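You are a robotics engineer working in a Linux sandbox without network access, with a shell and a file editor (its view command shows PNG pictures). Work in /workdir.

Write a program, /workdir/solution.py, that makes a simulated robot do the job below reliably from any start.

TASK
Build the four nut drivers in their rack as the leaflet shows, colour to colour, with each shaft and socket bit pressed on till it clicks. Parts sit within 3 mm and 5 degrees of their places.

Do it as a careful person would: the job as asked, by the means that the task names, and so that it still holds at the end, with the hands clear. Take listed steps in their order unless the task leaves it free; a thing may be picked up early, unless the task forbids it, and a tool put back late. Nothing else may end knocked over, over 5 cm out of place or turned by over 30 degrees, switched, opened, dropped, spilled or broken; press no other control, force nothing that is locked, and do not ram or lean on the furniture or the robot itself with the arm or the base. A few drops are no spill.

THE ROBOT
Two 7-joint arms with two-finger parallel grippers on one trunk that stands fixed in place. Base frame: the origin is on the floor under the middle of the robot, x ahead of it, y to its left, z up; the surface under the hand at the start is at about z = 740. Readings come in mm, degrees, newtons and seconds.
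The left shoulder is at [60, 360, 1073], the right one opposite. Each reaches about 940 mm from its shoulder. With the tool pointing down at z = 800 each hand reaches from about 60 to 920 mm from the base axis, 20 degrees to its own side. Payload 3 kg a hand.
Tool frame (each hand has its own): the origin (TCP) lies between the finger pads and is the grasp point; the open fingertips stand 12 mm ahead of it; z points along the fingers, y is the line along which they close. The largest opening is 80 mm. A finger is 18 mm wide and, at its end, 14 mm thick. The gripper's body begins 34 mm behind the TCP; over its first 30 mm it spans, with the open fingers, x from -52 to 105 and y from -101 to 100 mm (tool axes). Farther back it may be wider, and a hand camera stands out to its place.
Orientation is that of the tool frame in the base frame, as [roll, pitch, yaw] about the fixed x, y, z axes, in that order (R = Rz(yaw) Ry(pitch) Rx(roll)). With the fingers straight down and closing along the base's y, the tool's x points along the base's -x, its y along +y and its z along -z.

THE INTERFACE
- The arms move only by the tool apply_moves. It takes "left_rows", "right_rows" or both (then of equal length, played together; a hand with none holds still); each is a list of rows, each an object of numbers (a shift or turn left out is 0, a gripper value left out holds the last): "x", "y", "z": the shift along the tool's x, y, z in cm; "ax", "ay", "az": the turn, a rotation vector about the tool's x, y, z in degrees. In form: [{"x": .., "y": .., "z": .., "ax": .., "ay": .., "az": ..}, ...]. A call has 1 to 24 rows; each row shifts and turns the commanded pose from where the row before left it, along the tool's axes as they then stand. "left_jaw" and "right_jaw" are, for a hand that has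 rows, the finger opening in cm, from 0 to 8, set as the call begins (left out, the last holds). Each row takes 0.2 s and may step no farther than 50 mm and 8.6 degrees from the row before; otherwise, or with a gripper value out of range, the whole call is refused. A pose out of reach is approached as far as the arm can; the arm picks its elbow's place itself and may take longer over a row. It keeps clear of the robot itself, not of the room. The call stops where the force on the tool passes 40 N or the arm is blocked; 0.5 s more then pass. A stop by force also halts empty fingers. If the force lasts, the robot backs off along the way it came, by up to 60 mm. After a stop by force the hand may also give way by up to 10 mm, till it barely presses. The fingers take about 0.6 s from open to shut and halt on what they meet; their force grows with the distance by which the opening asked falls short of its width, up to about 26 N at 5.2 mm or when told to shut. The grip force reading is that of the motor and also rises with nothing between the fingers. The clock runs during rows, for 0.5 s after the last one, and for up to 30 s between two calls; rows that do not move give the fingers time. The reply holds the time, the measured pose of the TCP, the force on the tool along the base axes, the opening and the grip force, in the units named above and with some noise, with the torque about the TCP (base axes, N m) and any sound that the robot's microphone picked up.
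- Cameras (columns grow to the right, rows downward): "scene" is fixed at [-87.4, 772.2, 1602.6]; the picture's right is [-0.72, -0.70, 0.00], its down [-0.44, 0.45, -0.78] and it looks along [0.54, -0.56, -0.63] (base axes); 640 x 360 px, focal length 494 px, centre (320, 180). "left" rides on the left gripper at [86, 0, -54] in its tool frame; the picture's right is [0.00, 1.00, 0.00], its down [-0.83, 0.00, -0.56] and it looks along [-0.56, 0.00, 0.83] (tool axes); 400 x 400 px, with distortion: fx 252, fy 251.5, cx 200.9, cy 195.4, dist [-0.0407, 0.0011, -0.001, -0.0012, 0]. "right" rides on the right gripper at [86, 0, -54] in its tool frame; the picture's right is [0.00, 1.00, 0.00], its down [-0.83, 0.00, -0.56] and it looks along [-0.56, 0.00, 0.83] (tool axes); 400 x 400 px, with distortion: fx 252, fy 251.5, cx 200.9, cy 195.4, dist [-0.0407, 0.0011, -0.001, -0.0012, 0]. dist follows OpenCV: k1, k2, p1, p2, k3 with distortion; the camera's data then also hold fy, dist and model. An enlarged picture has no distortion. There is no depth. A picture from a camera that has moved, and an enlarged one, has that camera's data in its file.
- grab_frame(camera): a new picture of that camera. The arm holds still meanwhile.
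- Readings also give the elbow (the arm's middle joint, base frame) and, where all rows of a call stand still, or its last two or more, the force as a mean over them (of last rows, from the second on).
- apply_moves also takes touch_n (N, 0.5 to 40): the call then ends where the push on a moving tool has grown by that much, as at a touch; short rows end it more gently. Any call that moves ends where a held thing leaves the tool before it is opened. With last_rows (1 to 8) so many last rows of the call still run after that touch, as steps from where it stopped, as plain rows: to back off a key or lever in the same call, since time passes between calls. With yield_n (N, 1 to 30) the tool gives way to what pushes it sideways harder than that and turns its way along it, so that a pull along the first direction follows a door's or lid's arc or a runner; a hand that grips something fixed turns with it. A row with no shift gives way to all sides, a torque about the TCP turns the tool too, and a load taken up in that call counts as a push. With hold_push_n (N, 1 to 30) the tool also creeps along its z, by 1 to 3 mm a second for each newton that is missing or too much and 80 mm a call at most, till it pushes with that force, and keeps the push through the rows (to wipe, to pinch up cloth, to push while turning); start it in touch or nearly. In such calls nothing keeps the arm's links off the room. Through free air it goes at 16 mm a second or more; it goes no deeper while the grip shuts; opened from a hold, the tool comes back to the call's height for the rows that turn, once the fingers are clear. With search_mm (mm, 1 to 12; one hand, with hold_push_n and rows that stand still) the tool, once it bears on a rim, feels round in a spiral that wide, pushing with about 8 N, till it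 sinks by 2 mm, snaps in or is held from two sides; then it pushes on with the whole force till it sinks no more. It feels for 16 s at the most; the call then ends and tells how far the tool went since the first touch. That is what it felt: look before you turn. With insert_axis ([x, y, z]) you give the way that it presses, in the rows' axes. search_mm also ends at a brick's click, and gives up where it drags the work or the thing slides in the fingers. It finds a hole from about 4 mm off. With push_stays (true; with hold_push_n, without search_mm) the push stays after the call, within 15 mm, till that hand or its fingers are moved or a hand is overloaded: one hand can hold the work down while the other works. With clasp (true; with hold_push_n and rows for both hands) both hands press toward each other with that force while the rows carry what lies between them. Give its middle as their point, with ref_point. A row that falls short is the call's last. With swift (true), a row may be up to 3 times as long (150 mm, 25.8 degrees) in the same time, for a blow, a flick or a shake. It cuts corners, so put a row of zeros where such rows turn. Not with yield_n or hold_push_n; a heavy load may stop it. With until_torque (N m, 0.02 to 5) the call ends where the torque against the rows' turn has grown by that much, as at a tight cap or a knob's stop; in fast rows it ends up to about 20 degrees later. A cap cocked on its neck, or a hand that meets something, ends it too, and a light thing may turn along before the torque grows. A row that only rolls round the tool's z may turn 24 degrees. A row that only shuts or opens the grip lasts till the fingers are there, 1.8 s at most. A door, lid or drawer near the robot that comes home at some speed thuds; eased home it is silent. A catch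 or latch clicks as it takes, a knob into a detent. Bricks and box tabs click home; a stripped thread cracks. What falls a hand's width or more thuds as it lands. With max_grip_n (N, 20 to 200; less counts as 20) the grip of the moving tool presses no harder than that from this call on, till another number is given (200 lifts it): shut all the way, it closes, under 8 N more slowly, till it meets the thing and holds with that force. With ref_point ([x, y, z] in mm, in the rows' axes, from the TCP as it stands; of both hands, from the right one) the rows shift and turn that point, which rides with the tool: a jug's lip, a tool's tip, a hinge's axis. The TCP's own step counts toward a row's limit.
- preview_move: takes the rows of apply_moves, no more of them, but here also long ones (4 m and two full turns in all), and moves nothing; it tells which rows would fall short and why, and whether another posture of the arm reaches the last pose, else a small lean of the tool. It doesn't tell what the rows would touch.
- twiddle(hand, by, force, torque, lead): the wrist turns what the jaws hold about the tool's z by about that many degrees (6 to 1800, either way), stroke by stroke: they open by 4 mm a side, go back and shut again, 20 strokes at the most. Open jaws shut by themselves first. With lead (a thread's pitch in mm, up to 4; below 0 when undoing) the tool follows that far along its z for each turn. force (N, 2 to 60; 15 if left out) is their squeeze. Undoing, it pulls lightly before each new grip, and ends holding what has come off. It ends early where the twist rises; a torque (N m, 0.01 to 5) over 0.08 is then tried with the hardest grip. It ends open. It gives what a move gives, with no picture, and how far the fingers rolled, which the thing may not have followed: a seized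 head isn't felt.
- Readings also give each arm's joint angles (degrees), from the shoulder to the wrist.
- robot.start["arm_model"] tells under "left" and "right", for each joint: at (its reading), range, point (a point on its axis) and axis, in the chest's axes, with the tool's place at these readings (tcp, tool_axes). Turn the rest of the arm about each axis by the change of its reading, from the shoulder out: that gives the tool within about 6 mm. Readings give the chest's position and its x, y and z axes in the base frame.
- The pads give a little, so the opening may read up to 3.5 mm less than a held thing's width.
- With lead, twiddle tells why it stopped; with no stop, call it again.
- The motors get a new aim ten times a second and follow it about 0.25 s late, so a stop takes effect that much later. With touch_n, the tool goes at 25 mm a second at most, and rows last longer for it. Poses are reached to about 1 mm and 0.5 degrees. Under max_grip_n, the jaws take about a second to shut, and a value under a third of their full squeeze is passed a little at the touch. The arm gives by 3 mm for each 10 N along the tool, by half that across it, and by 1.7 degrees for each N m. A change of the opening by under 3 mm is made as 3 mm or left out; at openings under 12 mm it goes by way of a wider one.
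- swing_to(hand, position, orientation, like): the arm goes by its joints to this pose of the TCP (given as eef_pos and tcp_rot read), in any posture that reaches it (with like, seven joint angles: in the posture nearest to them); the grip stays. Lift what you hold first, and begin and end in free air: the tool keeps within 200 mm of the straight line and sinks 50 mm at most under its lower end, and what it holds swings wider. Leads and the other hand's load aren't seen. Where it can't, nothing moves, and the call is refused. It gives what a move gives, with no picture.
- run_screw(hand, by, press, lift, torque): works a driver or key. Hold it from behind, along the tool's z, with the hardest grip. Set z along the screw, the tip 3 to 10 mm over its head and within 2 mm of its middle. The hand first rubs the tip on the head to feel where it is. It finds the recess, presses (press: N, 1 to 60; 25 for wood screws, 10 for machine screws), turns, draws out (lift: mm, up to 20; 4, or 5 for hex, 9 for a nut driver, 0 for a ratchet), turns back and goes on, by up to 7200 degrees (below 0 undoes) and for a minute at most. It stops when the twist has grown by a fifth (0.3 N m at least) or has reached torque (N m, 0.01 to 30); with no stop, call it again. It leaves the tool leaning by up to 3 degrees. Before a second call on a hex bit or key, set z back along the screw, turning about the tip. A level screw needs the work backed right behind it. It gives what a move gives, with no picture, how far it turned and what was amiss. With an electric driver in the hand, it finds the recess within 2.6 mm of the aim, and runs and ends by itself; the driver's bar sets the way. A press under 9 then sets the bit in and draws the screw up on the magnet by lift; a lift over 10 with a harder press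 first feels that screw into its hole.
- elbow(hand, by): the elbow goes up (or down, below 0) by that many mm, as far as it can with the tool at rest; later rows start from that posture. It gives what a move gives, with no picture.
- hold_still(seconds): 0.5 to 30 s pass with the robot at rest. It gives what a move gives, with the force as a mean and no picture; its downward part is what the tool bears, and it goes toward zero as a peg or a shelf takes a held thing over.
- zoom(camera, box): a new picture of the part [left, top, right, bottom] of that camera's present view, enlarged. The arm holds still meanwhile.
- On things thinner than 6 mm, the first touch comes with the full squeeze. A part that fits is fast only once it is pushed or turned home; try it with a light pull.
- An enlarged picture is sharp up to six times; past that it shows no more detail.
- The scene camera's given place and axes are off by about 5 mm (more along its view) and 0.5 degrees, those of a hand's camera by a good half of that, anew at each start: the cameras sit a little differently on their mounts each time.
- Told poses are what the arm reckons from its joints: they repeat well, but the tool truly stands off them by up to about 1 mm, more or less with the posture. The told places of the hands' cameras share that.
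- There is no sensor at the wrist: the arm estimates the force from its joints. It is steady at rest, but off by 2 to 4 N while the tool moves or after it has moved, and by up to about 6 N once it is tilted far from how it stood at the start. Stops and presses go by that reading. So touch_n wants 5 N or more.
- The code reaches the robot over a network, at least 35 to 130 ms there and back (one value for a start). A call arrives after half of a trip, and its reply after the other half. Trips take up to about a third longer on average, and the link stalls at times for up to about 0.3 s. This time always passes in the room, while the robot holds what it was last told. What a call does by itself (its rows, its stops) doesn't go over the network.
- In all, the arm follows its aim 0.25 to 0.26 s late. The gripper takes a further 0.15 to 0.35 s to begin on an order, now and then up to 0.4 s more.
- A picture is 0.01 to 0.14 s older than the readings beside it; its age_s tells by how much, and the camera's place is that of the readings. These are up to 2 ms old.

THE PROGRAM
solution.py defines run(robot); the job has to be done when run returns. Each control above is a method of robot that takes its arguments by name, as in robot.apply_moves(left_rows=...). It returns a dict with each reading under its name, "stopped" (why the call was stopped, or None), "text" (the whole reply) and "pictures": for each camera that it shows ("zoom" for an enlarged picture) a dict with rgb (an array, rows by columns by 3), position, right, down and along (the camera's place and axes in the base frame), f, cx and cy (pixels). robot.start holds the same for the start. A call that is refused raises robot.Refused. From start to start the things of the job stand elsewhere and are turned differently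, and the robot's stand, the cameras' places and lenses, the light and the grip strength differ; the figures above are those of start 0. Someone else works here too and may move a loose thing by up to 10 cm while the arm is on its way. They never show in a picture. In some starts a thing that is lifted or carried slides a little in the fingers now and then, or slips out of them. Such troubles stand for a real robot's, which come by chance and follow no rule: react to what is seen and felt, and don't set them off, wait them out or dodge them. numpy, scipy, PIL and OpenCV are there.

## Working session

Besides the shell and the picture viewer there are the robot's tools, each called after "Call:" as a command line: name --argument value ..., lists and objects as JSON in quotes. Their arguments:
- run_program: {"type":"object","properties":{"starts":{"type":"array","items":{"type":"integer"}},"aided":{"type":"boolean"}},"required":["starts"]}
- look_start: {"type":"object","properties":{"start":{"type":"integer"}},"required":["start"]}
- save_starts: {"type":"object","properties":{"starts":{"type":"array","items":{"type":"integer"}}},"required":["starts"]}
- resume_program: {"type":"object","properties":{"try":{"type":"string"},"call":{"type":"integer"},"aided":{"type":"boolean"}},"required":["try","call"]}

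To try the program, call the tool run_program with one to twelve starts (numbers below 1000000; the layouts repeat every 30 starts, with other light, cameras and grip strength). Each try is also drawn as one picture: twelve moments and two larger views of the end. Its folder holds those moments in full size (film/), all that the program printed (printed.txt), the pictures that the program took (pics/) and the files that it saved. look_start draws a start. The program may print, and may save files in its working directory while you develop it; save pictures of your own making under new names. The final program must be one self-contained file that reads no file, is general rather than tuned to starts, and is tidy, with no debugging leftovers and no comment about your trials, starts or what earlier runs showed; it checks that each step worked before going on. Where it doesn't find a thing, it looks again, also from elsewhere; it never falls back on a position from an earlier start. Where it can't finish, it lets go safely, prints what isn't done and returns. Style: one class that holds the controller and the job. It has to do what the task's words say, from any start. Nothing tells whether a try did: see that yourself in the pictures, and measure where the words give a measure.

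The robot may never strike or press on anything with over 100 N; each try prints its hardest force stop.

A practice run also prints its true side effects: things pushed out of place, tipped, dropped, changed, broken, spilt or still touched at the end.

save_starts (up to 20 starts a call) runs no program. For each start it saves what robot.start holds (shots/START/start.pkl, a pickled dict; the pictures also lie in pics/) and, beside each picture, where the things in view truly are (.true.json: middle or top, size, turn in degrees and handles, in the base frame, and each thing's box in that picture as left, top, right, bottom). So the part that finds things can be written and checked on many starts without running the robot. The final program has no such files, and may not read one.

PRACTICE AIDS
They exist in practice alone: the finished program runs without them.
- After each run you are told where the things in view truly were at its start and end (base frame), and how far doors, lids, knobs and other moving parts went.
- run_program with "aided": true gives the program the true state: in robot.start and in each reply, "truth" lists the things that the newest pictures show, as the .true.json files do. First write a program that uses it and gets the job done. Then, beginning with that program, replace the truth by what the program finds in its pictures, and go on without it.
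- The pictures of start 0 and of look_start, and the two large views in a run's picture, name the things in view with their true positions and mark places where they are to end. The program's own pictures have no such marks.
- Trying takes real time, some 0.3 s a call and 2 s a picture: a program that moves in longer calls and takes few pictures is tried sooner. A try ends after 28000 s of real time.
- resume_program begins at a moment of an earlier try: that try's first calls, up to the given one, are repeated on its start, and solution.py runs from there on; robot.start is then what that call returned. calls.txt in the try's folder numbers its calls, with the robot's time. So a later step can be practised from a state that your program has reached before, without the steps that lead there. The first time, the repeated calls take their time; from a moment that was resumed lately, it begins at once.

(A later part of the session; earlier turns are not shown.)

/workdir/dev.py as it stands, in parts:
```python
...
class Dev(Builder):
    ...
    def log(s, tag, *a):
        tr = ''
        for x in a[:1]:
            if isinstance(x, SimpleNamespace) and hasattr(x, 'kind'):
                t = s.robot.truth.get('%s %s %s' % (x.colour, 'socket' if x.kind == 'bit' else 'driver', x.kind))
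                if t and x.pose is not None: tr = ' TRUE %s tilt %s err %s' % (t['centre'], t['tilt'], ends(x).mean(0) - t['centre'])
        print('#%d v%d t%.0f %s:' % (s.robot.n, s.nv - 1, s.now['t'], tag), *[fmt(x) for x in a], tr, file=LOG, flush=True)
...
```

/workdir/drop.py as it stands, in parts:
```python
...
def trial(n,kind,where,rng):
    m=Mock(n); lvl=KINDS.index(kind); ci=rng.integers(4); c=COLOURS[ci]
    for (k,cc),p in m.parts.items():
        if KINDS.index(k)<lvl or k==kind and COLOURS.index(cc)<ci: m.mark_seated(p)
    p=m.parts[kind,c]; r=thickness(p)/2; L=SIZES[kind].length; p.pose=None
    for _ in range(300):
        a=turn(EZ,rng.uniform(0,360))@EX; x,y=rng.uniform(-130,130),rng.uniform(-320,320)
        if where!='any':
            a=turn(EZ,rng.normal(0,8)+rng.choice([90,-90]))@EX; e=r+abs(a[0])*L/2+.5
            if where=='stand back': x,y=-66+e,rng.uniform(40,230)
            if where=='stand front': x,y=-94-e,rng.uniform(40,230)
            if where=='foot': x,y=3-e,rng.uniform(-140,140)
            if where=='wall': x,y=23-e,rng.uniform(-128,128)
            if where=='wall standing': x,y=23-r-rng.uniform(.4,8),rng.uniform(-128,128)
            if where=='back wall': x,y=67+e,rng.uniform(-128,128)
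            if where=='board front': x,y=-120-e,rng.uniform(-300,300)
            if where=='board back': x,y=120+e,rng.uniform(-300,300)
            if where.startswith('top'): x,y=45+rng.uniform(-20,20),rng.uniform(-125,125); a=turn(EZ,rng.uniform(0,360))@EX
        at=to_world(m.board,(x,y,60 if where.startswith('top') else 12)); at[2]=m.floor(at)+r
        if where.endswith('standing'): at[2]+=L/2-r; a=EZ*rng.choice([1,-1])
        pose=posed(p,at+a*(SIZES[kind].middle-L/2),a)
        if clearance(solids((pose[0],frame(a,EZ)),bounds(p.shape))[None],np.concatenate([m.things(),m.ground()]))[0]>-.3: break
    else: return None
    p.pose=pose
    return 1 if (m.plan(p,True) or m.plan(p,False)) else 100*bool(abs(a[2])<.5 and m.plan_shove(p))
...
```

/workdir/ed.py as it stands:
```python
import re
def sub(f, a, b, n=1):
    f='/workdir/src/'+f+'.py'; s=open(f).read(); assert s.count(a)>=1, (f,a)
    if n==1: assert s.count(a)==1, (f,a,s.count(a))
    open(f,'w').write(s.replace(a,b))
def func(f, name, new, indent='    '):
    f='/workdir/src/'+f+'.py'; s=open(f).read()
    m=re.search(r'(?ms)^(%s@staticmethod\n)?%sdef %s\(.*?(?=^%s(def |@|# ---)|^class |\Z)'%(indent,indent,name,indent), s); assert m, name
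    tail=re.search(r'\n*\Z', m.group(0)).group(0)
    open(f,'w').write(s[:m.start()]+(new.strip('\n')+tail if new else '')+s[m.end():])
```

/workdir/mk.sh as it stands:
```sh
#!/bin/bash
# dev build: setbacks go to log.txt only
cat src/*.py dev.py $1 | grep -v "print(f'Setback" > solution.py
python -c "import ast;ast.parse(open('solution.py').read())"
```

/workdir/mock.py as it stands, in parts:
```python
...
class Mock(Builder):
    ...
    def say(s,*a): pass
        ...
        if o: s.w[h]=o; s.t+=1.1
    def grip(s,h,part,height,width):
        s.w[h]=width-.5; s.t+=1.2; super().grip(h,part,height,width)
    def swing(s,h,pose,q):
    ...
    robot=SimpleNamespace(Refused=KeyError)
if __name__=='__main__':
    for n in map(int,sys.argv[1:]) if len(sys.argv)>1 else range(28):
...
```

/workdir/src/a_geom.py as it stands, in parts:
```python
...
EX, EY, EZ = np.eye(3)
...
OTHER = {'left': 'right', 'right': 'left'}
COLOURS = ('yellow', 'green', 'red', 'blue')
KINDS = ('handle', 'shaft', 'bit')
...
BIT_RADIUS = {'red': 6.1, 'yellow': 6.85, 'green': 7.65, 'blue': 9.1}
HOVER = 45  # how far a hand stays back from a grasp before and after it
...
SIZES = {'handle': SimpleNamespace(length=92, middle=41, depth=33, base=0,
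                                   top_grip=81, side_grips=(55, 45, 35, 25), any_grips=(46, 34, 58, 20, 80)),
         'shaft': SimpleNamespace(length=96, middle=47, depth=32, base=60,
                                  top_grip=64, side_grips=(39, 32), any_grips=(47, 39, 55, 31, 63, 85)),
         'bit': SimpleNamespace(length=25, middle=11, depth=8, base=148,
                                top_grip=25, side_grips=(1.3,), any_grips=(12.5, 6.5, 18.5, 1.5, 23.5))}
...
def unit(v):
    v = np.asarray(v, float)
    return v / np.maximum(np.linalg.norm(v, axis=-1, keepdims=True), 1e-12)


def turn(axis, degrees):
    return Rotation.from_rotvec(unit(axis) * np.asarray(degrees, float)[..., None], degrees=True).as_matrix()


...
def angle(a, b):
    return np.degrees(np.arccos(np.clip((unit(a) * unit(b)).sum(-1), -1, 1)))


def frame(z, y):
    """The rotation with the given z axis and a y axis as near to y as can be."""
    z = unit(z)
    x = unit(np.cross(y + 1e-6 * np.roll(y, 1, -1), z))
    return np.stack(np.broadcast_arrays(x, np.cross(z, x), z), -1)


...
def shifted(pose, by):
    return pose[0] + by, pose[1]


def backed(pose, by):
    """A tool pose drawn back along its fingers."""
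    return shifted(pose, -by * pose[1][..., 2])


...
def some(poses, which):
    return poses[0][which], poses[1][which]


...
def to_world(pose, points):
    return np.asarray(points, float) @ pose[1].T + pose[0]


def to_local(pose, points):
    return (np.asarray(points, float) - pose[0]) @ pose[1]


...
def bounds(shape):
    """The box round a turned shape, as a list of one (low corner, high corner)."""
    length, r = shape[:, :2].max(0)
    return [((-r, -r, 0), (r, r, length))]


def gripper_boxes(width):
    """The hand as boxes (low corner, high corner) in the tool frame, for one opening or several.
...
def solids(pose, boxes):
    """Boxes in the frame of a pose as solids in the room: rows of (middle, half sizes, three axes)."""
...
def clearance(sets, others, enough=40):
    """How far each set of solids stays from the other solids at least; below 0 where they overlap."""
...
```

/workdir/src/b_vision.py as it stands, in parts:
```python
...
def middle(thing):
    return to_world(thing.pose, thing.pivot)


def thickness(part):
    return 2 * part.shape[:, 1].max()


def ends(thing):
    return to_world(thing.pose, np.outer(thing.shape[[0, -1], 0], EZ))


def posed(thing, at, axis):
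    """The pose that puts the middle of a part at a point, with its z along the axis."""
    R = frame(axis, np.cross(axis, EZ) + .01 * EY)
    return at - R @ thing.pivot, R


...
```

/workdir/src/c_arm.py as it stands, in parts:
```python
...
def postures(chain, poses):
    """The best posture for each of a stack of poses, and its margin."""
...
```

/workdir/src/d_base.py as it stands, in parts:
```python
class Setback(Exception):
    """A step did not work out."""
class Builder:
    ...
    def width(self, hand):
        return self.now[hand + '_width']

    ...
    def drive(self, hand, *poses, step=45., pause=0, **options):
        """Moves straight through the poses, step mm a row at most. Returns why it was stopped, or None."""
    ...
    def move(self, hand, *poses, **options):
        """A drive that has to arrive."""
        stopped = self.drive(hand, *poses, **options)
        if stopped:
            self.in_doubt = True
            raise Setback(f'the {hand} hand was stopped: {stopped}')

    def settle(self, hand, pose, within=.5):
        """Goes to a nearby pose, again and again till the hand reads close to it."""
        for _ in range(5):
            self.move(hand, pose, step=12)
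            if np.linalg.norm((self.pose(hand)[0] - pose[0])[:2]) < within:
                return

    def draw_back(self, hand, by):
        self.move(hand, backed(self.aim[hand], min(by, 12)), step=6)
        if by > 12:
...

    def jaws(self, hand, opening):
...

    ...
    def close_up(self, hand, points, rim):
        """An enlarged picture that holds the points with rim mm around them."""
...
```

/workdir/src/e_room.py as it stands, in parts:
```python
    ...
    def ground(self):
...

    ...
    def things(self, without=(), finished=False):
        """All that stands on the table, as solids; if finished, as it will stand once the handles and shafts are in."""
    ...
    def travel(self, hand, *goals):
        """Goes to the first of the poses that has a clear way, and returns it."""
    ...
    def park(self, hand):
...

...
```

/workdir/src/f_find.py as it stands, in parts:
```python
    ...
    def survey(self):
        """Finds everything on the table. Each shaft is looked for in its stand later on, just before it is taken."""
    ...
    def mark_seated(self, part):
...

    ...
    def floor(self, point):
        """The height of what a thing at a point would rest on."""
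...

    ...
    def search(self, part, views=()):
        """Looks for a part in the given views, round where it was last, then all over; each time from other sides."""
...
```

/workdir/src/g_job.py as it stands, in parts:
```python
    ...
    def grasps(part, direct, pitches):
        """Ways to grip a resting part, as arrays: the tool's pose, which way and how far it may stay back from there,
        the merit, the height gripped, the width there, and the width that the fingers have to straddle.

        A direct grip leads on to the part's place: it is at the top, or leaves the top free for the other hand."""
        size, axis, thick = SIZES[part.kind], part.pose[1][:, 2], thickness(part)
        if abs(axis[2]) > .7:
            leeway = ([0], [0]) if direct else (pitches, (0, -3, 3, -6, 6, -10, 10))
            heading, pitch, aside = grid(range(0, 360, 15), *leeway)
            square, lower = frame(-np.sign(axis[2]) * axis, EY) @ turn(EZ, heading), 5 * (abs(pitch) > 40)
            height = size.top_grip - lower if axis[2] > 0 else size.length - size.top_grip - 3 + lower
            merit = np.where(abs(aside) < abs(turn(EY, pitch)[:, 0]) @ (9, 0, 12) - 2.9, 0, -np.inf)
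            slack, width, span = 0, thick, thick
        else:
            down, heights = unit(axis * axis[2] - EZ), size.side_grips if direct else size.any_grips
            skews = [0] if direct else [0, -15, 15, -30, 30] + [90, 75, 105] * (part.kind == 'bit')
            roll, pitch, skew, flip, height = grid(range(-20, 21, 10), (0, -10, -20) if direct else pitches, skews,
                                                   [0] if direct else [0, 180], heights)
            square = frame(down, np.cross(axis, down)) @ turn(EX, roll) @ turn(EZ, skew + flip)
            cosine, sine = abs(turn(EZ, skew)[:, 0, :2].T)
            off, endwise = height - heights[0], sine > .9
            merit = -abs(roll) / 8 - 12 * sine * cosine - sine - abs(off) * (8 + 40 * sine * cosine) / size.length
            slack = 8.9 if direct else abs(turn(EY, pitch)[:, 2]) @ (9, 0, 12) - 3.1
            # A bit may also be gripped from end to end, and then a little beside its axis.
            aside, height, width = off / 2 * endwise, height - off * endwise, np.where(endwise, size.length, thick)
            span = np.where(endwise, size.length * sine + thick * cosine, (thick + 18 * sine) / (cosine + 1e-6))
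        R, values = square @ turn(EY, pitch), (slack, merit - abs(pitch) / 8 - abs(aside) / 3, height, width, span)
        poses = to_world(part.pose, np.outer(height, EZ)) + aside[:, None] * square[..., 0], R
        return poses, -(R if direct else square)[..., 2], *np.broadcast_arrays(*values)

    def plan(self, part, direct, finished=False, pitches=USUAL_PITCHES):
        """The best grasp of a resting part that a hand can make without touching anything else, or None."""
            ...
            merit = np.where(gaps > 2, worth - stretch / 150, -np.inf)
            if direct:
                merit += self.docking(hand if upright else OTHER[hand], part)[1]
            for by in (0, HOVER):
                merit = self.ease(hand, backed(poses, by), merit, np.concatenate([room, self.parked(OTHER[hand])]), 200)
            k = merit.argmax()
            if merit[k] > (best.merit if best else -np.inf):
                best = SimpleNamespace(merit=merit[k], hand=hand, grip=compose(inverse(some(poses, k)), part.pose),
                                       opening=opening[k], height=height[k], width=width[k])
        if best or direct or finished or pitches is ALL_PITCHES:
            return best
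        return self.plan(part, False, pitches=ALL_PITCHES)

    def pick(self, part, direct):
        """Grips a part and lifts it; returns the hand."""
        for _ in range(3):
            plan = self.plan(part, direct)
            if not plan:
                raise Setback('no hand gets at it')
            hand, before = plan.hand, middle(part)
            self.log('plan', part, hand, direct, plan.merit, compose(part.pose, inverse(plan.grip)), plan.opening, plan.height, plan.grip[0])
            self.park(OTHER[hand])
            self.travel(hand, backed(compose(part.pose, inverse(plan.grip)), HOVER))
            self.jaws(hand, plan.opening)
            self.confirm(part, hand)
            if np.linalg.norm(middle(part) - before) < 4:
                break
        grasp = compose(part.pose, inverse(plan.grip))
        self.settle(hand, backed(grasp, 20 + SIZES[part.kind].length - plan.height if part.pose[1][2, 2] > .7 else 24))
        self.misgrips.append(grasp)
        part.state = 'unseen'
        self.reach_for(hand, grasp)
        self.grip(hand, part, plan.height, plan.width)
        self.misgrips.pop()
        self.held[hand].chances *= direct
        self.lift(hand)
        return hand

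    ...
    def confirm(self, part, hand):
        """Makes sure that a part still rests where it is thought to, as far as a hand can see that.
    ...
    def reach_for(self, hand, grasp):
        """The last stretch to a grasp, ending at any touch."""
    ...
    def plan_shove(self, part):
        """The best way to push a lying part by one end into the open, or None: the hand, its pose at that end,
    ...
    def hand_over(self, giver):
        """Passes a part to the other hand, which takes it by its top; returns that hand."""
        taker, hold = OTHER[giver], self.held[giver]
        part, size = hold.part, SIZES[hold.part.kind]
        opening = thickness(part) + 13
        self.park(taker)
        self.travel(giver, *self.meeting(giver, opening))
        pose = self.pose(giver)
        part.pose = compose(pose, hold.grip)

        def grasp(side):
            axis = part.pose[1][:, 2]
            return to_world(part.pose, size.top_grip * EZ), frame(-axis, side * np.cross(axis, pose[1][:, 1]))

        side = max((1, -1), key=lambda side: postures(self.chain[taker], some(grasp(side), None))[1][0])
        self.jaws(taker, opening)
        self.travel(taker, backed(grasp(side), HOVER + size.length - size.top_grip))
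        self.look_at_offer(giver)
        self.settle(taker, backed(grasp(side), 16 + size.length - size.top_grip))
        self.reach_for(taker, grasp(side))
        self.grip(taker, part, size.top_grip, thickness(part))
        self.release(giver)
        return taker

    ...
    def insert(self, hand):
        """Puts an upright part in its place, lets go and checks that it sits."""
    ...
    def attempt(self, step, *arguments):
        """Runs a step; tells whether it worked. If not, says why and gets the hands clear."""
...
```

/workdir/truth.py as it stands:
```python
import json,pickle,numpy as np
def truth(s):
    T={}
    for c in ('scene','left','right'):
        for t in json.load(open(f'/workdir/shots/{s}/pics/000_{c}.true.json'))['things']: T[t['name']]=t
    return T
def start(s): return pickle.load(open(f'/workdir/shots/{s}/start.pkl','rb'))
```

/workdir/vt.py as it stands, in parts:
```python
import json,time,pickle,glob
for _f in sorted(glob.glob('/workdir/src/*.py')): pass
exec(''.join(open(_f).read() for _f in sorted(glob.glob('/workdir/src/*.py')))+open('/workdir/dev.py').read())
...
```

```bash
cd /workdir && export OMP_NUM_THREADS=1 && cat > edge.py <<'E'
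import sys; sys.path.insert(0,'/workdir')
from mock import *
def trial(n,kind,c,where,deg,gap):
    m=Mock(n); lvl=KINDS.index(kind)
    for (k,cc),p in m.parts.items():
        if KINDS.index(k)<lvl or k==kind and cc!=c and COLOURS.index(cc)<COLOURS.index(c): m.mark_seated(p)
        elif k=='bit': p.pose=None; p.state='unseen'
    p=m.parts[kind,c]; r=thickness(p)/2; L=SIZES[kind].length; p.state='loose'
    a=turn(EZ,deg)@EY; e=r*abs(a[1])+abs(a[0])*L/2+gap
    x,y={'board front':(-120-e,-150),'board front stand':(-120-e,150),'board back':(120+e,230),'board back mid':(120+e,0),'stand back':(-66+e,150),'stand front':(-94-e,150),'foot':(3-e,-40),'wall':(23-e,-40),'back wall':(67+e,-40),'back foot':(87+e,-40)}[where]
    at=to_world(m.board,(x,y,12)); at[2]=m.floor(at)+r
    p.pose=posed(p,at+a*(SIZES[kind].middle-L/2),a)
    pl=m.plan(p,True)
    if pl: return '  D%-3.0f'%pl.merit
    pl=m.plan(p,False)
    if pl: return '  g%-3.0f'%pl.merit
    return '  sh  ' if m.plan_shove(p) else '  ----'
if __name__=='__main__':
    kind=sys.argv[1]
    for where in sys.argv[3:]:
        for c in sys.argv[2].split(','):
            for gap in (.3,3,7):
                print('%-18s %-6s gap %3.1f'%(where,c,gap),''.join(trial(1,kind,c,where,deg,gap) for deg in (0,10,20,30,38,45,53,62,75,90)),flush=True)
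E
(time python edge.py bit red,green,blue 'board front' 'board front stand' > /tmp/e1.txt) 2>&1 | grep real & (time python edge.py bit red,blue 'stand back' 'wall' 'foot' > /tmp/e2.txt) 2>&1 | grep real; wait; cat /tmp/e1.txt /tmp/e2.txt
```

```text
real	2m54.407s
real	4m12.189s
board front        red    gap 0.3   g-20  g-27  g-26  g-35  g-41  g-28  g-22  g-16  g-11  g-9 
board front        red    gap 3.0   g-16  g-21  g-21  g-28  g-32  g-24  g-17  g-13  g-10  g-8 
board front        red    gap 7.0   g-13  g-16  g-15  g-21  g-21  g-16  g-13  g-11  g-9   g-7 
board front        green  gap 0.3   g-17  g-24  g-22  g-31  g-38  g-27  g-21  g-15  g-11  g-9 
board front        green  gap 3.0   g-14  g-18  g-18  g-25  g-31  g-23  g-16  g-12  g-9   g-8 
board front        green  gap 7.0   g-11  g-14  g-13  g-18  g-20  g-15  g-12  g-10  g-9   g-7 
board front        blue   gap 0.3   g-10  g-13  g-14  g-17  g-17  g-15  g-12  g-10  g-8   g-6 
board front        blue   gap 3.0   g-7   g-10  g-10  g-14  g-15  g-14  g-10  g-8   g-8   g-6 
board front        blue   gap 7.0   g-7   g-7   g-10  g-10  g-11  g-10  g-8   g-8   g-6   g-6 
board front stand  red    gap 0.3   g-20  g-26  g-25  ----  ----  g-28  g-21  g-16  g-11  g-9 
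board front stand  red    gap 3.0   g-16  g-21  g-21  g-28  g-32  g-24  g-17  g-15  g-10  g-8 
board front stand  red    gap 7.0   g-13  g-16  g-14  g-21  g-21  g-17  g-14  g-13  g-9   g-7 
board front stand  green  gap 0.3   g-17  g-24  g-22  g-41  ----  g-27  g-20  g-15  g-11  g-9 
board front stand  green  gap 3.0   g-14  g-18  g-17  g-25  g-31  g-23  g-16  g-14  g-10  g-8 
board front stand  green  gap 7.0   g-10  g-14  g-13  g-18  g-20  g-16  g-13  g-12  g-9   g-7 
board front stand  blue   gap 0.3   g-10  g-13  g-14  g-18  g-20  g-17  g-12  g-12  g-10  g-6 
board front stand  blue   gap 3.0   g-7   g-10  g-10  g-16  g-17  g-17  g-12  g-12  g-9   g-6 
board front stand  blue   gap 7.0   g-7   g-9   g-10  g-14  g-16  g-15  g-12  g-10  g-8   g-6 
stand back         red    gap 0.3   g-25  g-36  g-37  ----  ----  g-38  g-26  g-21  g-15  D-1 
stand back         red    gap 3.0   g-18  g-29  g-26  ----  ----  g-32  g-22  g-17  g-13  D-1 
stand back         red    gap 7.0   g-14  g-20  g-18  g-30  g-35  g-26  g-17  g-14  g-11  D-1 
stand back         blue   gap 0.3   g-17  g-24  g-24  g-39  ----  g-35  g-23  g-18  g-14  D0  
stand back         blue   gap 3.0   g-14  g-21  g-19  g-29  g-39  g-29  g-20  g-15  g-12  D0  
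stand back         blue   gap 7.0   g-10  g-16  g-14  g-21  g-33  g-23  g-15  g-12  g-9   D0  
wall               red    gap 0.3   sh    sh    sh    ----  ----  g-43  g-35  g-30  g-22  g-21
wall               red    gap 3.0   g-39  sh    g-37  ----  ----  g-40  g-31  g-28  g-20  g-18
wall               red    gap 7.0   g-34  g-34  g-34  g-35  g-41  ----  g-32  g-27  g-19  g-15
wall               blue   gap 0.3   g-32  g-35  g-41  ----  ----  g-42  g-32  g-29  g-21  g-20
wall               blue   gap 3.0   g-29  g-30  g-33  g-46  ----  g-35  g-29  g-26  g-19  g-17
wall               blue   gap 7.0   g-25  g-24  g-25  g-31  g-37  g-31  g-28  g-25  g-17  g-14
foot               red    gap 0.3   g-17  g-18  g-18  g-23  g-28  g-20  g-19  g-17  g-14  g-13
foot               red    gap 3.0   g-15  g-15  g-17  g-22  g-24  g-19  g-19  g-16  g-14  g-13
foot               red    gap 7.0   g-14  g-17  g-17  g-20  g-21  g-19  g-18  g-16  g-13  g-12
foot               blue   gap 0.3   g-14  g-14  g-15  g-18  g-20  g-18  g-18  g-15  g-13  g-12
foot               blue   gap 3.0   g-13  g-15  g-16  g-18  g-21  g-18  g-18  g-15  g-12  g-12
foot               blue   gap 7.0   g-12  g-16  g-16  g-17  g-20  g-18  g-17  g-15  g-12  g-11
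```

```bash
cd /workdir && cat > x7.py <<'E'
def run(robot):
    d = Dev(robot); d.survey()
    def diag(part, skews):
        axis = part.pose[1][:, 2]; centre = ends(part).mean(0); floor = d.floor(centre)
        hand = 'left' if centre[1] > 0 else 'right'
        opts = []
        for skew in skews:
            for flip in (1, -1):
                pose = np.array([*centre[:2], floor + 13.5]), frame(-EZ, flip * turn(EZ, skew) @ np.cross(EZ, axis))
                gap = clearance(solids(pose, gripper_boxes(42))[None], np.concatenate([d.things([part]), d.ground()[1:]]), 10)[0]
                m = postures(d.chain[hand], some(pose, None))[1][0]
                if gap > 1.3: opts.append((min(m, 30) + gap, skew, pose))
        if not opts: d.log('skip', part, skews); return
        _, skew, pose = max(opts, key=lambda o: o[0])
        d.park(OTHER[hand]); d.travel(hand, backed(pose, HOVER)); d.jaws(hand, 42); d.confirm(part, hand)
        pose = shifted(pose, ends(part).mean(0) - centre)
        d.settle(hand, backed(pose, 24)); d.reach_for(hand, pose); d.jaws(hand, 0); w0 = d.width(hand)
        d.move(hand, backed(pose, 12), step=6); d.move(hand, backed(pose, 45), step=20); w1 = d.width(hand)
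        up = backed(pose, 45)
        d.move(hand, shifted(up, 60 * EZ), up); d.close_up(hand, up[0], 25)
        d.log('DIAG', part, skew, 'w', w0, w1, d.width(hand), 'tcp', d.pose(hand)[0])
        d.drive(hand, backed(pose, 6), step=6); d.drive(hand, pose, step=1, touch_n=6); d.jaws(hand, 42); d.draw_back(hand, HOVER)
        part.state = 'unseen'; d.search(part)
        d.log('  after', part, angle(part.pose[1][:, 2], pose[1][:, 1]))
    g = d.parts['bit', 'green']
    a = g.pose[1][:, 2]; s = 90 - angle(a * np.sign(a[1]), EY)
    d.attempt(diag, g, (s, -s))
    for colour in ('yellow', 'red', 'blue'):
        part = d.parts['bit', colour]
        if d.attempt(d.move_aside, part):
            for skew in (30, 45, 53, 60, 68):
                if part.state == 'loose': d.attempt(diag, part, (skew, -skew))
        d.attempt(d.empty_hands)
E
./mk.sh x7.py
```

```text
(no output)
```

Call:
run_program --starts '[121]' --aided true

```text
start 121: the program ran to its end; ended at 439 s after 305 calls; force stops 0; side effects: none; picture: runs/034_start121/film.png
truly, at the start (base frame, mm): red driver handle middle [630.0, -245.0, 762.0], turned -90.0 degrees; yellow driver handle middle [630.0, 240.0, 762.0], turned -90.0 degrees; green driver handle middle [630.0, -180.0, 762.0], turned -90.0 degrees; blue driver handle middle [630.0, 305.0, 762.0], turned -90.0 degrees; red driver shaft middle [520.0, 190.0, 800.0], turned -90.0 degrees; red socket bit middle [556.0, 118.0, 755.0], turned -76.0 degrees; yellow driver shaft middle [520.0, 90.0, 800.0], turned -90.0 degrees; yellow socket bit middle [567.0, -50.0, 756.0], turned 138.0 degrees; green driver shaft middle [520.0, 240.0, 800.0], turned -90.0 degrees; green socket bit middle [466.0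, 243.0, 748.0], turned 105.0 degrees; blue driver shaft middle [520.0, 140.0, 800.0], turned -90.0 degrees; blue socket bit middle [705.0, -175.0, 758.0], turned -51.0 degrees; driver rack middle [645.0, 30.0, 772.0], turned -90.0 degrees; driver board middle [600.0, 30.0, 762.0], turned -90.0 degrees; yellow t-shirt middle [873.0, -421.0, 772.0], its own corners (two of the hem, then the upper outer ends) [[794.0, -425.0, 741.0], [866.0, -417.0, 741.0], [922.0, -519.0, 741.0], [818.0, -344.0, 741.0]], the middle of its top edge [957.0, -443.0, 745.0], 20% lying open
truly, at the end (base frame, mm): red driver handle middle [630.0, -245.0, 762.0], turned -90.0 degrees; yellow driver handle middle [630.0, 240.0, 762.0], turned -90.0 degrees; green driver handle middle [630.0, -180.0, 762.0], turned -90.0 degrees; blue driver handle middle [630.0, 305.0, 762.0], turned -90.0 degrees; red driver shaft middle [520.0, 190.0, 800.0], turned -90.0 degrees; red socket bit middle [525.0, -229.0, 755.0], turned 16.0 degrees; yellow driver shaft middle [520.0, 90.0, 800.0], turned -90.0 degrees; yellow socket bit middle [569.0, -59.0, 756.0], turned 77.0 degrees; blue driver shaft middle [520.0, 140.0, 800.0], turned -90.0 degrees; blue socket bit middle [576.0, 37.0, 758.0], turned -90.0 degrees; driver board middle [600.0, 30.0, 762.0], turned -90.0 degrees; driver rack middle [645.0, 30.0, 772.0], turned -90.0 degrees; nut driver leaflet middle [884.0, 83.0, 873.0], turned -95.0 degrees
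```

```bash
cd /workdir && python sm.py 34.121 0 400 'DIAG|after|skip|SETBACK|STOPPED|put down' | cut -c1-260
```

```text
#53 v24 t82 skip: <green bit loose [464.9 241.2 747.6] ax [0.6 0.7 0.] m []> [50.9 -50.9] TRUE [466.0, 243.0, 748.0] tilt 90 err [-0.0 -0.6 -0.3]
#67 v26 t109 put down: ([566.0 -61.0 763.0] [-180. 0.1 -179.5])
#84 v29 t128 DIAG: <yellow bit loose [571.6 -61.3 755.7] ax [1. 0.0 -0.0] m [np.float64(0.9)]> 30 w 13.0 13.0 13.0 tcp [573.1 -61. 808.3] TRUE [576.0, -59.0, 802.0] tilt 88 err [-2.8 -2.2 -46.2]
#97 v32 t142 after: <yellow bit loose [575.3 -61. 755.8] ax [0.8 0.5 -0.] m [np.float64(0.9)]> 89.3 TRUE [576.0, -59.0, 756.0] tilt 90 err [0.6 -1.2 -0.1]
#112 v34 t160 DIAG: <yellow bit loose [574.7 -59.8 755.8] ax [0.8 0.5 -0.] m [np.float64(0.9)]> -45 w 12.5 12.5 12.5 tcp [576. -60.1 807.1] TRUE [568.0, -58.0, 801.0] tilt 90 err [8.0 -1.1 -45.1]
#124 v37 t175 after: <yellow bit loose [567.7 -57.9 755.8] ax [0.9 -0.2 0.] m [np.float64(0.9)]> 90.1 TRUE [568.0, -57.0, 756.0] tilt 90 err [1.2 -1.3 -0.1]
#135 v39 t189 DIAG: <yellow bit loose [567.2 -58.1 755.7] ax [0.9 -0.2 -0.] m [np.float64(0.9)]> 53 w 26.8 26.8 26.8 tcp [568.7 -58.4 807.4] TRUE [569.0, -58.0, 801.0] tilt 90 err [-0.2 -0.4 -45.2]
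#148 v42 t204 after: <yellow bit loose [567.9 -59.0 755.8] ax [0.9 -0.2 -0.] m [np.float64(0.9)]> 142.3 TRUE [569.0, -59.0, 756.0] tilt 90 err [0.3 -0.4 -0.1]
#148 v42 t204 skip: <yellow bit loose [567.9 -59.0 755.8] ax [0.9 -0.2 -0.] m [np.float64(0.9)]> [60 -60] TRUE [569.0, -59.0, 756.0] tilt 90 err [0.3 -0.4 -0.1]
#148 v42 t204 skip: <yellow bit loose [567.9 -59.0 755.8] ax [0.9 -0.2 -0.] m [np.float64(0.9)]> [68 -68] TRUE [569.0, -59.0, 756.0] tilt 90 err [0.3 -0.4 -0.1]
#163 v44 t232 put down: ([520.0 -223.1 763.5] [180. 0. -59.5])
#182 v47 t257 DIAG: <red bit loose [518.8 -223.6 754.9] ax [0.8 0.5 -0.0] m [np.float64(0.9)]> 30 w 11.2 11.2 11.2 tcp [520.3 -222.8 807.3] TRUE [517.0, -228.0, 800.0] tilt 90 err [3.1 5.1 -45.0]
#194 v50 t272 after: <red bit loose [518.1 -230.4 755.1] ax [0.5 0.8 -0.] m [np.float64(0.9)]> 90.2 TRUE [518.0, -229.0, 755.0] tilt 90 err [0.8 -0.1 0.1]
#205 v52 t288 DIAG: <red bit loose [518.8 -231.4 755.0] ax [0.4 0.8 -0.0] m [np.float64(0.9)]> 45 w 11.7 11.7 11.7 tcp [519.7 -230.2 808.3] TRUE [520.0, -229.0, 801.0] tilt 90 err [-0.4 -1.1 -45.9]
#217 v55 t303 after: <red bit loose [524.9 -230.3 755.1] ax [-0.2 0.9 0.] m [np.float64(0.9)]> 89.5 TRUE [524.0, -228.0, 755.0] tilt 90 err [0.5 -0.8 0.1]
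#227 v57 t320 DIAG: <red bit loose [526.3 -230.7 755.0] ax [-0.2 0.9 -0.0] m [np.float64(0.9)]> 53 w 26.3 26.3 26.3 tcp [526.5 -229. 808.] TRUE [525.0, -228.0, 801.0] tilt 90 err [0.9 -1.2 -45.9]
#239 v60 t336 after: <red bit loose [526.9 -230.0 755.1] ax [-0.2 0.9 0.] m [np.float64(0.9)]> 142.9 TRUE [526.0, -228.0, 755.0] tilt 90 err [0.5 -0.6 0.1]
#249 v62 t354 DIAG: <red bit loose [527.9 -230.1 755.0] ax [-0.2 0.9 -0.0] m [np.float64(0.9)]> 60 w 26.5 26.5 26.5 tcp [527.5 -229. 808.1] TRUE [526.0, -228.0, 802.0] tilt 88 err [1.5 -0.7 -46.9]
#261 v65 t370 after: <red bit loose [525.3 -231.6 755.1] ax [-0.2 0.9 0.] m [np.float64(0.9)]> 149.1 TRUE [524.0, -230.0, 755.0] tilt 90 err [0.9 -0.1 0.1]
#271 v67 t388 DIAG: <red bit loose [526.7 -231.5 755.0] ax [-0.2 0.9 -0.0] m [np.float64(0.9)]> 68 w 26.5 26.5 26.5 tcp [526.3 -230.1 808.4] TRUE [524.0, -230.0, 801.0] tilt 90 err [2.3 -0.1 -45.9]
#283 v70 t404 after: <red bit loose [525.7 -231.4 755.1] ax [-0.2 0.9 0.] m [np.float64(0.9)]> 158.2 TRUE [525.0, -229.0, 755.0] tilt 90 err [0.3 -1. 0.1]
#299 v72 t431 put down: ([581.1 39.0 762.3] [180. 0.2 0.5])
#305 v73 t439 skip: <blue bit loose [576.5 36.8 758.1] ax [1. 0.0 0.] m [np.float64(0.9)]> [30 -30] TRUE [576.0, 37.0, 758.0] tilt 90 err [2.0 -0.1 0.1]
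#305 v73 t439 skip: <blue bit loose [576.5 36.8 758.1] ax [1. 0.0 0.] m [np.float64(0.9)]> [45 -45] TRUE [576.0, 37.0, 758.0] tilt 90 err [2.0 -0.1 0.1]
#305 v73 t439 skip: <blue bit loose [576.5 36.8 758.1] ax [1. 0.0 0.] m [np.float64(0.9)]> [53 -53] TRUE [576.0, 37.0, 758.0] tilt 90 err [2.0 -0.1 0.1]
#305 v73 t439 skip: <blue bit loose [576.5 36.8 758.1] ax [1. 0.0 0.] m [np.float64(0.9)]> [60 -60] TRUE [576.0, 37.0, 758.0] tilt 90 err [2.0 -0.1 0.1]
#305 v73 t439 skip: <blue bit loose [576.5 36.8 758.1] ax [1. 0.0 0.] m [np.float64(0.9)]> [68 -68] TRUE [576.0, 37.0, 758.0] tilt 90 err [2.0 -0.1 0.1]
```

```bash
cd /workdir && cat > /tmp/e.py <<'E'
from ed import *
sub('g_job', """            skews = [0] if direct else [0, -15, 15, -30, 30] + [90, 75, 105] * (part.kind == 'bit')
""", """            skews = [0] if direct else [0, -15, 15, -30, 30] + [-45, 45, -58, 58, -74, 74, 90] * (part.kind == 'bit')
""")
sub('g_job', "off, endwise = height - heights[0], sine > .9", "off, endwise = height - heights[0], sine > .6")
sub('g_job', """            # A bit may also be gripped from end to end, and then a little beside its axis.
            aside, height, width = off / 2 * endwise, height - off * endwise, np.where(endwise, size.length, thick)
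""", """            # A bit may also be gripped by its ends or askew by their rims, and then a little beside its middle.
            aside, height, width = off / 2 * endwise, height - off * endwise, np.where(sine > .8, size.length, thick)
""")
sub('g_job', """                                       opening=opening[k], height=height[k], width=width[k])""", """                                       opening=opening[k], height=height[k])""")
sub('g_job', "self.grip(hand, part, plan.height, plan.width)", "self.grip(hand, part, plan.height)")
sub('g_job', "self.grip(taker, part, size.top_grip, thickness(part))", "self.grip(taker, part, size.top_grip)")
func('g_job', 'grip', '''
    def grip(self, hand, part, height):
        """Shuts the fingers on a part. They centre it and square it up, but a bit caught by its ends stays as it lay."""
        opening, thick, length = self.width(hand), thickness(part), SIZES[part.kind].length
        self.jaws(hand, 0)
        self.say(hand, 'grip')
        pose, width = self.pose(hand), self.width(hand)
        axis = part.pose[1][:, 2] @ pose[1]
        if abs(axis[1]) < .9 and thick - 4 < width < thick + 1.5:
            axis = unit(axis * (1, 0, 1))
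        elif not (abs(axis[1]) > .6 and length - 4 < width < np.hypot(length, thick) + 1.5):
            self.jaws(hand, opening)
            raise Setback('the fingers missed it')
        base = to_local(pose, to_world(part.pose, height * EZ)) * (1, 0, 1) - height * axis
        # A shaft gets a second chance to go in, because it cannot be stood on the board to be gripped afresh.
        chances = 2 if part.kind == 'shaft' else 1
        self.held[hand] = SimpleNamespace(part=part, grip=(base, frame(axis, EY + EZ)), chances=chances)
        part.state, part.home = 'held', False
''')
s=open('mock.py').read()
s=s.replace("""    def grip(s,h,part,height,width):
        s.w[h]=width-.5; s.t+=1.2; super().grip(h,part,height,width)""","""    def grip(s,h,part,height):
        s.w[h]=(26 if abs(part.pose[1][:,2]@s.aim[h][1][:,1])>.75 else thickness(part))-.5; s.t+=1.2; super().grip(h,part,height)""")
open('mock.py','w').write(s)
E
PYTHONPATH=. python /tmp/e.py; python final.py; export OMP_NUM_THREADS=1
(time python edge.py bit red,green 'board front stand' 'board back mid' > /tmp/e1.txt) 2>&1 | grep real & (time python edge.py bit red,blue 'stand back' 'wall' > /tmp/e2.txt) 2>&1 | grep real; wait; cat /tmp/e1.txt /tmp/e2.txt
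```

```text
unused top {'run'}
unused methods ['__init__']
self attrs unknown set()
stored never read set()
long [1447] lines 1908
real	3m29.360s
real	5m34.575s
board front stand  red    gap 0.3   g-20  g-26  g-25  g-23  g-26  g-18  g-21  g-16  g-11  g-9 
board front stand  red    gap 3.0   g-16  g-21  g-20  g-17  g-19  g-15  g-17  g-15  g-10  g-8 
board front stand  red    gap 7.0   g-13  g-16  g-14  g-14  g-15  g-13  g-14  g-13  g-9   g-7 
board front stand  green  gap 0.3   g-17  g-24  g-22  g-19  g-23  g-16  g-20  g-15  g-11  g-9 
board front stand  green  gap 3.0   g-14  g-18  g-17  g-16  g-17  g-14  g-16  g-14  g-10  g-8 
board front stand  green  gap 7.0   g-10  g-14  g-12  g-13  g-14  g-12  g-13  g-12  g-9   g-7 
board back mid     red    gap 0.3   ----  ----  ----  ----  ----  ----  ----  ----  ----  ----
board back mid     red    gap 3.0   ----  ----  ----  ----  ----  ----  ----  ----  ----  ----
board back mid     red    gap 7.0   ----  ----  ----  ----  ----  ----  ----  ----  ----  ----
board back mid     green  gap 0.3   ----  ----  ----  ----  ----  ----  ----  ----  ----  ----
board back mid     green  gap 3.0   ----  ----  ----  ----  ----  ----  ----  ----  ----  ----
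board back mid     green  gap 7.0   ----  ----  ----  ----  ----  ----  ----  ----  ----  ----
stand back         red    gap 0.3   g-25  sh    g-30  g-27  g-33  g-20  g-26  g-21  g-15  D-1 
stand back         red    gap 3.0   g-18  g-29  g-24  g-21  g-27  g-17  g-22  g-17  g-13  D-1 
stand back         red    gap 7.0   g-14  g-20  g-17  g-16  g-18  g-14  g-17  g-14  g-11  D-1 
stand back         blue   gap 0.3   g-17  g-24  g-23  g-20  g-27  g-17  g-23  g-18  g-14  D0  
stand back         blue   gap 3.0   g-14  g-21  g-19  g-16  g-20  g-14  g-20  g-15  g-12  D0  
stand back         blue   gap 7.0   g-10  g-16  g-13  g-13  g-15  g-12  g-15  g-12  g-9   D0  
wall               red    gap 0.3   sh    sh    sh    g-49  ----  g-40  g-35  g-30  g-22  g-21
wall               red    gap 3.0   g-39  sh    g-36  g-36  g-41  g-40  g-31  g-28  g-20  g-18
wall               red    gap 7.0   g-34  g-34  g-34  g-35  g-28  g-37  g-32  g-27  g-19  g-15
wall               blue   gap 0.3   g-32  g-36  g-39  g-37  g-41  g-31  g-32  g-29  g-21  g-20
wall               blue   gap 3.0   g-29  g-31  g-34  g-30  g-34  g-26  g-29  g-26  g-19  g-17
wall               blue   gap 7.0   g-25  g-24  g-23  g-31  g-27  g-27  g-28  g-25  g-17  g-14
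```

```bash
cd /workdir && export OMP_NUM_THREADS=1 && sed -n 1447p final/solution.py; python - <<'E'
import numpy as np, truth as TR
P=[]
for n in range(30):
    T=TR.truth(n); r=np.array(T['driver rack']['centre'],float)-(45,0,0); L=T.get('nut driver leaflet')
    row=[]
    for c in ('red','yellow','green','blue'):
        t=T.get(c+' socket bit')
        if t: p=np.array(t['centre'])-r; row.append('(%4d %4d %d %2d)'%(p[0],p[1],t['centre'][2],t['tilt']))
    print(n,r[:2],' '.join(row), L and ((np.array(L['centre'])-r)[:2],L['yaw']))
E
```

```text
        """Shuts the fingers on a part. They centre it and square it up, but a bit caught by its ends stays as it lay."""
0 [600.  30.] ( -96 -257 755 90) (  -8 -342 747 90) (  95 -341 748 90) ( -95   12 758 90) (array([302.,  62.]), -93.0)
1 [600.  30.] ( -44   88 755 90) ( -33  -80 756 90) (-134  213 748 90) ( 105 -205 758 90) (array([284.,  53.]), -95.0)
2 [450.  30.] (  -5  171 755 90) ( 110    2 756 90) (-150  133 748 90) ( -39  159 758 90) (array([303.,  65.]), -77.0)
3 [500. -70.] (-157   63 746 90) (-102 -239 756 90) ( -30  -61 757 90) (-137  -65 749 90) (array([246.,   9.]), -87.0)
4 [450.  30.] (  90  168 755 90) (-103 -279 756 90) ( -77 -242 757 90) ( -77   24 758 90) (array([308.,  60.]), -75.0)
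5 [ 550. -120.] (-156  -52 746 90) ( -55 -327 751 67) (-114  -74 757 90) (-103 -230 758 90) None
6 [500. -20.] ( 118  116 755 90) (  55 -327 751 113) (-135  137 748 90) ( -47  -79 758 90) (array([311.,  -1.]), -92.0)
7 [500.  30.] (-110 -166 755 90) (-165   84 747 90) ( 184 -276 748 90) (  39 -334 749 90) (array([295., 134.]), -72.0)
8 [450. -70.] ( -33  -26 755 90) ( 107 -227 756 90) ( -74 -131 757 90) (-175 -132 749 90) (array([246.,  96.]), -91.0)
9 [ 600. -120.] ( -19 -112 755 90) ( 111 -266 756 90) (-148  118 748 90) ( 175 -288 749 90) None
10 [550. -20.] (-131  -14 751 115) ( 109 -140 756 90) ( -61 -199 757 90) ( -82 -232 758 90) (array([292.,  96.]), -79.0)
11 [450. -70.] ( 117  -50 755 90) (-110  108 756 90) ( -88   -4 757 90) ( -46  158 758 90) (array([276., 105.]), -96.0)
12 [600. -20.] ( 115   15 755 90) ( -50 -159 756 90) ( -67 -116 757 90) ( -53  -80 758 90) None
13 [550. -70.] ( -88 -304 755 90) ( 163   -1 747 90) ( -62 -233 757 90) ( -65  -21 758 90) (array([273.,  -7.]), -93.0)
14 [450.  30.] (-157  239 746 90) (-112 -156 756 90) (  49 -170 757 90) (-100 -240 758 90) (array([287.,  -2.]), -77.0)
15 [450. -20.] (-154  130 746 90) (-138 -159 747 90) ( 130 -163 752 115) (  54 -361 749 90) (array([288., 109.]), -79.0)
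16 [600.  80.] ( 157   48 746 90) ( -44 -222 756 90) (-154  223 748 90) (-145 -270 749 90) None
17 [600. -70.] ( -99 -168 755 90) ( -22  -43 756 90) ( -28  -88 757 90) ( 131   60 754 117) None
18 [500. -20.] ( 154 -373 746 90) (  26 -336 747 90) ( -39  -57 757 90) ( -70 -300 758 90) (array([265.,  37.]), -82.0)
19 [ 500. -120.] ( -82   29 755 90) (-129 -122 752 116) ( 114  157 757 90) ( 112   20 758 90) (array([320.,  28.]), -86.0)
20 [ 500. -120.] (  51 -366 746 90) (-111  106 756 90) (-157  140 748 90) (-134 -157 749 90) (array([270.,  94.]), -85.0)
21 [450. -70.] (-161  143 746 90) (-160  -90 747 90) ( -40   38 757 90) (  11 -164 758 90) (array([253., 128.]), -92.0)
22 [ 550. -120.] ( -47 -290 755 90) (-152   -3 747 90) (-103 -241 757 90) (-131  -86 754 64) None
23 [450. -70.] (-103 -305 755 90) (  54 -324 752 63) (  -5 -336 748 90) (-160    0 749 90) None
24 [450.  80.] (  34 -323 752 120) ( 116 -160 756 90) (-112  200 757 90) (-106    1 758 90) (array([314.,  35.]), -90.0)
25 [500. -20.] (  14  161 755 90) (-172 -212 747 90) ( -63 -165 757 90) (-133  127 749 90) (array([320.,  28.]), -86.0)
26 [550.  30.] (-155 -107 746 90) (-138   54 747 90) (-139  127 752 180) ( -52 -325 749 90) (array([251.,  35.]), -89.0)
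27 [550. -20.] ( -95 -359 746 90) (  54 -359 747 90) ( 133  -37 748 90) ( -31   79 758 90) (array([308.,   3.]), -97.0)
28 [450.  30.] (  86 -366 746 90) ( -52 -333 747 90) ( -49  -82 757 90) ( 160 -321 749 90) (array([321.,   1.]), -100.0)
29 [500. -20.] (-170  -93 746 90) (-131   62 747 90) (-107  171 757 90) ( 173 -206 749 90) (array([317.,  25.]), -104.0)
```

```bash
cd /workdir && export OMP_NUM_THREADS=1 && cat > /tmp/e.py <<'E'
from ed import *
sub('g_job', "Shuts the fingers on a part. They centre it and square it up, but a bit caught by its ends stays as it lay.", "Shuts the fingers on a part, which they centre and square up; a bit caught by its ends stays as it lay.")
E
PYTHONPATH=. python /tmp/e.py; cat > sweep.py <<'E'
import sys; sys.path.insert(0,'/workdir')
from mock import *
rng=np.random.default_rng(int(sys.argv[1])); t0=time.time(); count={}
while time.time()-t0<520:
    n=int(rng.integers(30))
    if 'nut driver leaflet' not in TR.truth(n): continue
    m=Mock(n); c=COLOURS[rng.integers(4)]; p=m.parts['bit',c]; r=thickness(p)/2; p.pose=None
    while True:
        a=turn(EZ,rng.uniform(0,360))@EX; x,y=rng.uniform(-175,185),rng.uniform(-375,250)
        at=to_world(m.board,(x,y,12)); at[2]=m.floor(at)+r; pose=posed(p,at-1.5*a,a)
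        if clearance(solids((pose[0],frame(a,EZ)),bounds(p.shape))[None],np.concatenate([m.things(),m.ground()]))[0]>-.1: break
    p.pose=pose; res=''
    if m.plan(p,True,True): res='direct'
    elif m.plan(p,False,True): res='later'
    else:
        for stage in ('start','handle','shaft'):
            for (k,cc),q in m.parts.items():
                if k==stage: m.mark_seated(q)
            pl=m.plan(p,False)
            if pl: res='early '+stage+(' hard' if pl.merit<-30 else ''); break
            if m.plan_shove(p): res='shove '+stage; break
        if not res or 'hard' in res or 'shove' in res: print(n,c,'%.0f %.0f'%(x,y),a.round(2),res or 'NONE',flush=True)
    count[res]=count.get(res,0)+1
print(count)
E
python sweep.py 1 > /tmp/s1.txt 2>&1 & python sweep.py 2 > /tmp/s2.txt 2>&1; wait; cat /tmp/s1.txt /tmp/s2.txt
```

```text
26 yellow -134 -84 [0.74 0.67 0.  ] NONE
0 red 75 -329 [0.04 1.   0.  ] NONE
14 blue 178 196 [-1.    0.05  0.  ] NONE
21 yellow 182 -53 [ 0.8 -0.6  0. ] NONE
{'later': 274, 'early start': 28, 'direct': 236, '': 4}
3 red 173 215 [0.74 0.67 0.  ] NONE
3 blue 141 -92 [ 0.03 -1.    0.  ] NONE
21 blue 136 -27 [ 0.21 -0.98  0.  ] NONE
{'later': 260, 'direct': 215, '': 3, 'early start': 35}
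```

```bash
cd /workdir && export OMP_NUM_THREADS=1 && cat > axes.py <<'E'
import glob,re,json,numpy as np, truth as TR
A={}
for f in sorted(glob.glob('runs/0[23]*_start*/log.txt')):
    n=int(f.split('start')[1].split('/')[0])%30; T=TR.truth(n)
    for l in open(f):
        m=re.search(r't(\d+) found: <(\w+) bit\s+\[(.*?)\] ax \[(.*?)\]',l)
        if m and int(m.group(1))<200:
            c=m.group(2); p=np.array(m.group(3).split(),float); a=np.array(m.group(4).split(),float); t=T.get(c+' socket bit')
            if t and np.linalg.norm(p+1.5*a-t['centre'])<3.5: A['%d %s'%(n,c)]=[list(map(float,t['centre'])),a.tolist()]
json.dump(A,open('axes.json','w'))
print(len(A),[ '%d%s'%(n,c[0]) for n in range(30) for c in ('red','yellow','green','blue') if '%d %s'%(n,c) not in A])
E
python axes.py
cat > margin.py <<'E'
import sys; sys.path.insert(0,'/workdir')
from mock import *
import json
A=json.load(open('axes.json')); rng=np.random.default_rng(0)
for n in map(int,sys.argv[1:]):
    out=[]
    for c in COLOURS:
        res=[]
        for trial in range(4):
            m=Mock(n)
            for cc in COLOURS:
                if '%d %s'%(n,cc) in A:
                    p=m.parts['bit',cc]; at,a=map(np.array,A['%d %s'%(n,cc)]); a=unit(turn(EZ,rng.normal(0,2))@a)
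                    if abs(a[2])<.1: a=unit(a*(1,1,0)); at[2]=m.floor(at)+BIT_RADIUS[cc]
                    p.pose=posed(p,at-1.5*a+rng.normal(0,1.2,3)*(1,1,0),a)
            p=m.parts['bit',c]
            if m.plan(p,True,True): res.append('D'); 
            else:
                a,b=m.plan(p,False),m.plan(p,False,True)
                res.append('%s/%s'%tuple('%.0f'%q.merit if q else 'X' for q in (a,b)))
            if res==['D','D']: break
        if set(res)!={'D'}: out.append(c[0]+': '+' '.join(res))
    print(n,' | '.join(out),flush=True)
E
python margin.py $(seq 0 14) > /tmp/s1.txt 2>&1 & python margin.py $(seq 15 29) > /tmp/s2.txt 2>&1; wait; cat /tmp/s1.txt /tmp/s2.txt
```

```text
120 []
0 
1 y: -12/-15 -12/-15 -12/-15 -12/-15 | g: -32/-19 -35/-23 -32/-19 -32/-20 | r: -18/-10 -18/-11 -18/-10 -21/-13 | b: -13/-11 -12/-10 -13/-11 -14/-11
2 y: D -12/-22 -12/-22 -12/-20 | g: -15/-15 -13/-13 -13/-13 -15/-15 | r: -31/-14 -28/-15 -30/-13 X/-14 | b: -23/-14 -22/-14 -20/-13 -20/-13
3 g: -12/-13 -12/-15 -12/-13 -11/-13 | b: -9/-9 -10/-10 -12/-12 -11/-11
4 r: -9/-9 -9/-9 -9/-9 -10/-10 | b: -23/-16 X/-16 -19/-16 -24/-16
5 y: -8/-8 -7/-7 -8/-8 -7/-7 | r: -13/-13 -13/-13 -13/-13 -13/-13
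6 g: -23/-19 -24/-19 -23/-20 -22/-18 | r: -7/-20 -7/-19 -7/-19 -7/-19 | b: -5/-8 -5/-8 -5/-8 -5/-8
7 b: -10/-10 -10/-10 -11/-11 -10/-10
8 y: -9/-11 -9/-12 -9/-12 -9/-11 | g: -9/-10 -11/-12 -9/-10 -9/-10 | r: -9/-12 -9/-12 -10/-12 -8/-12
9 r: -9/-12 -9/-11 -10/-12 -9/-12 | b: -7/-7 -8/-8 -7/-7 -7/-7
10 b: -7/-7 -7/-7 -7/-7 -7/-7
11 y: -25/-15 -24/-15 -25/-18 -21/-12 | r: -13/X -13/X -13/X -13/X | b: -20/-11 -20/-13 -21/-13 -22/-11
12 g: -19/-23 -19/-28 -18/-20 -21/-26 | r: -14/X -14/X -14/X -14/X | b: -15/-15 -16/-19 -16/-19 -16/-17
13 y: -30/X -36/X -36/X -36/X | g: -6/-6 -6/-6 -6/-6 -6/-6 | b: -11/-5 -12/-5 -11/-5 -11/-5
14 g: -7/-9 -7/-9 -8/-10 -8/-10
15 y: -16/-16 -17/-17 -18/-18 -16/-16
16 r: -9/X -9/X -9/X -9/X | b: -7/-7 -7/-7 -7/-7 -7/-7
17 y: -15/-17 -14/-16 -18/-20 -15/-17 | b: -10/X -11/X -10/X -9/X
18 y: -11/-11 -12/-12 -11/-11 -12/-12 | g: -9/-9 -9/-10 -9/-9 -9/-10
19 r: X/-20 -30/-16 X/-21 X/-18 | b: -7/-20 -7/-19 -7/-21 -7/-20
20 y: -20/-14 -16/-10 -22/-17 -20/-14 | r: -7/-6 -7/-6 -7/-6 -7/-6 | b: -15/-15 -15/-15 -15/-15 -15/-15
21 y: -11/-11 -12/-11 -12/-11 -11/-11 | g: -22/-14 -20/-15 -20/-15 -20/-15 | b: -7/-10 -7/-10 -8/-10 -7/-10
22 
23 y: -10/-10 -10/-10 -10/-10 -10/-10 | g: -17/-17 -17/-17 -18/-18 -16/-16 | r: -16/-16 -17/-17 -17/-17 -16/-16
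24 y: -7/-7 D -7/-7 -7/-7 | g: D -36/-28 -32/-24 -30/-23
25 g: -8/-8 -8/-8 -8/-8 -8/-8 | r: -30/-12 -28/-12 -30/-12 -36/-12 | b: -22/-15 -16/-11 -16/-11 -16/-11
26 y: -23/-15 -20/-14 -20/-14 -19/-14 | b: -7/-7 -13/-13 -10/-10 -10/-10
27 g: -16/X -18/X -14/X -16/X | r: -9/-9 -9/-9 -9/-9 -9/-9 | b: -21/-13 -23/-13 -20/-13 -25/-13
28 g: -7/-8 -7/-7 D D | r: -7/-6 -7/-6 -7/-6 -7/-6
29 y: -25/-23 -19/-14 -20/-16 -22/-18 | g: -28/-23 -23/-18 -22/-17 -21/-15
```

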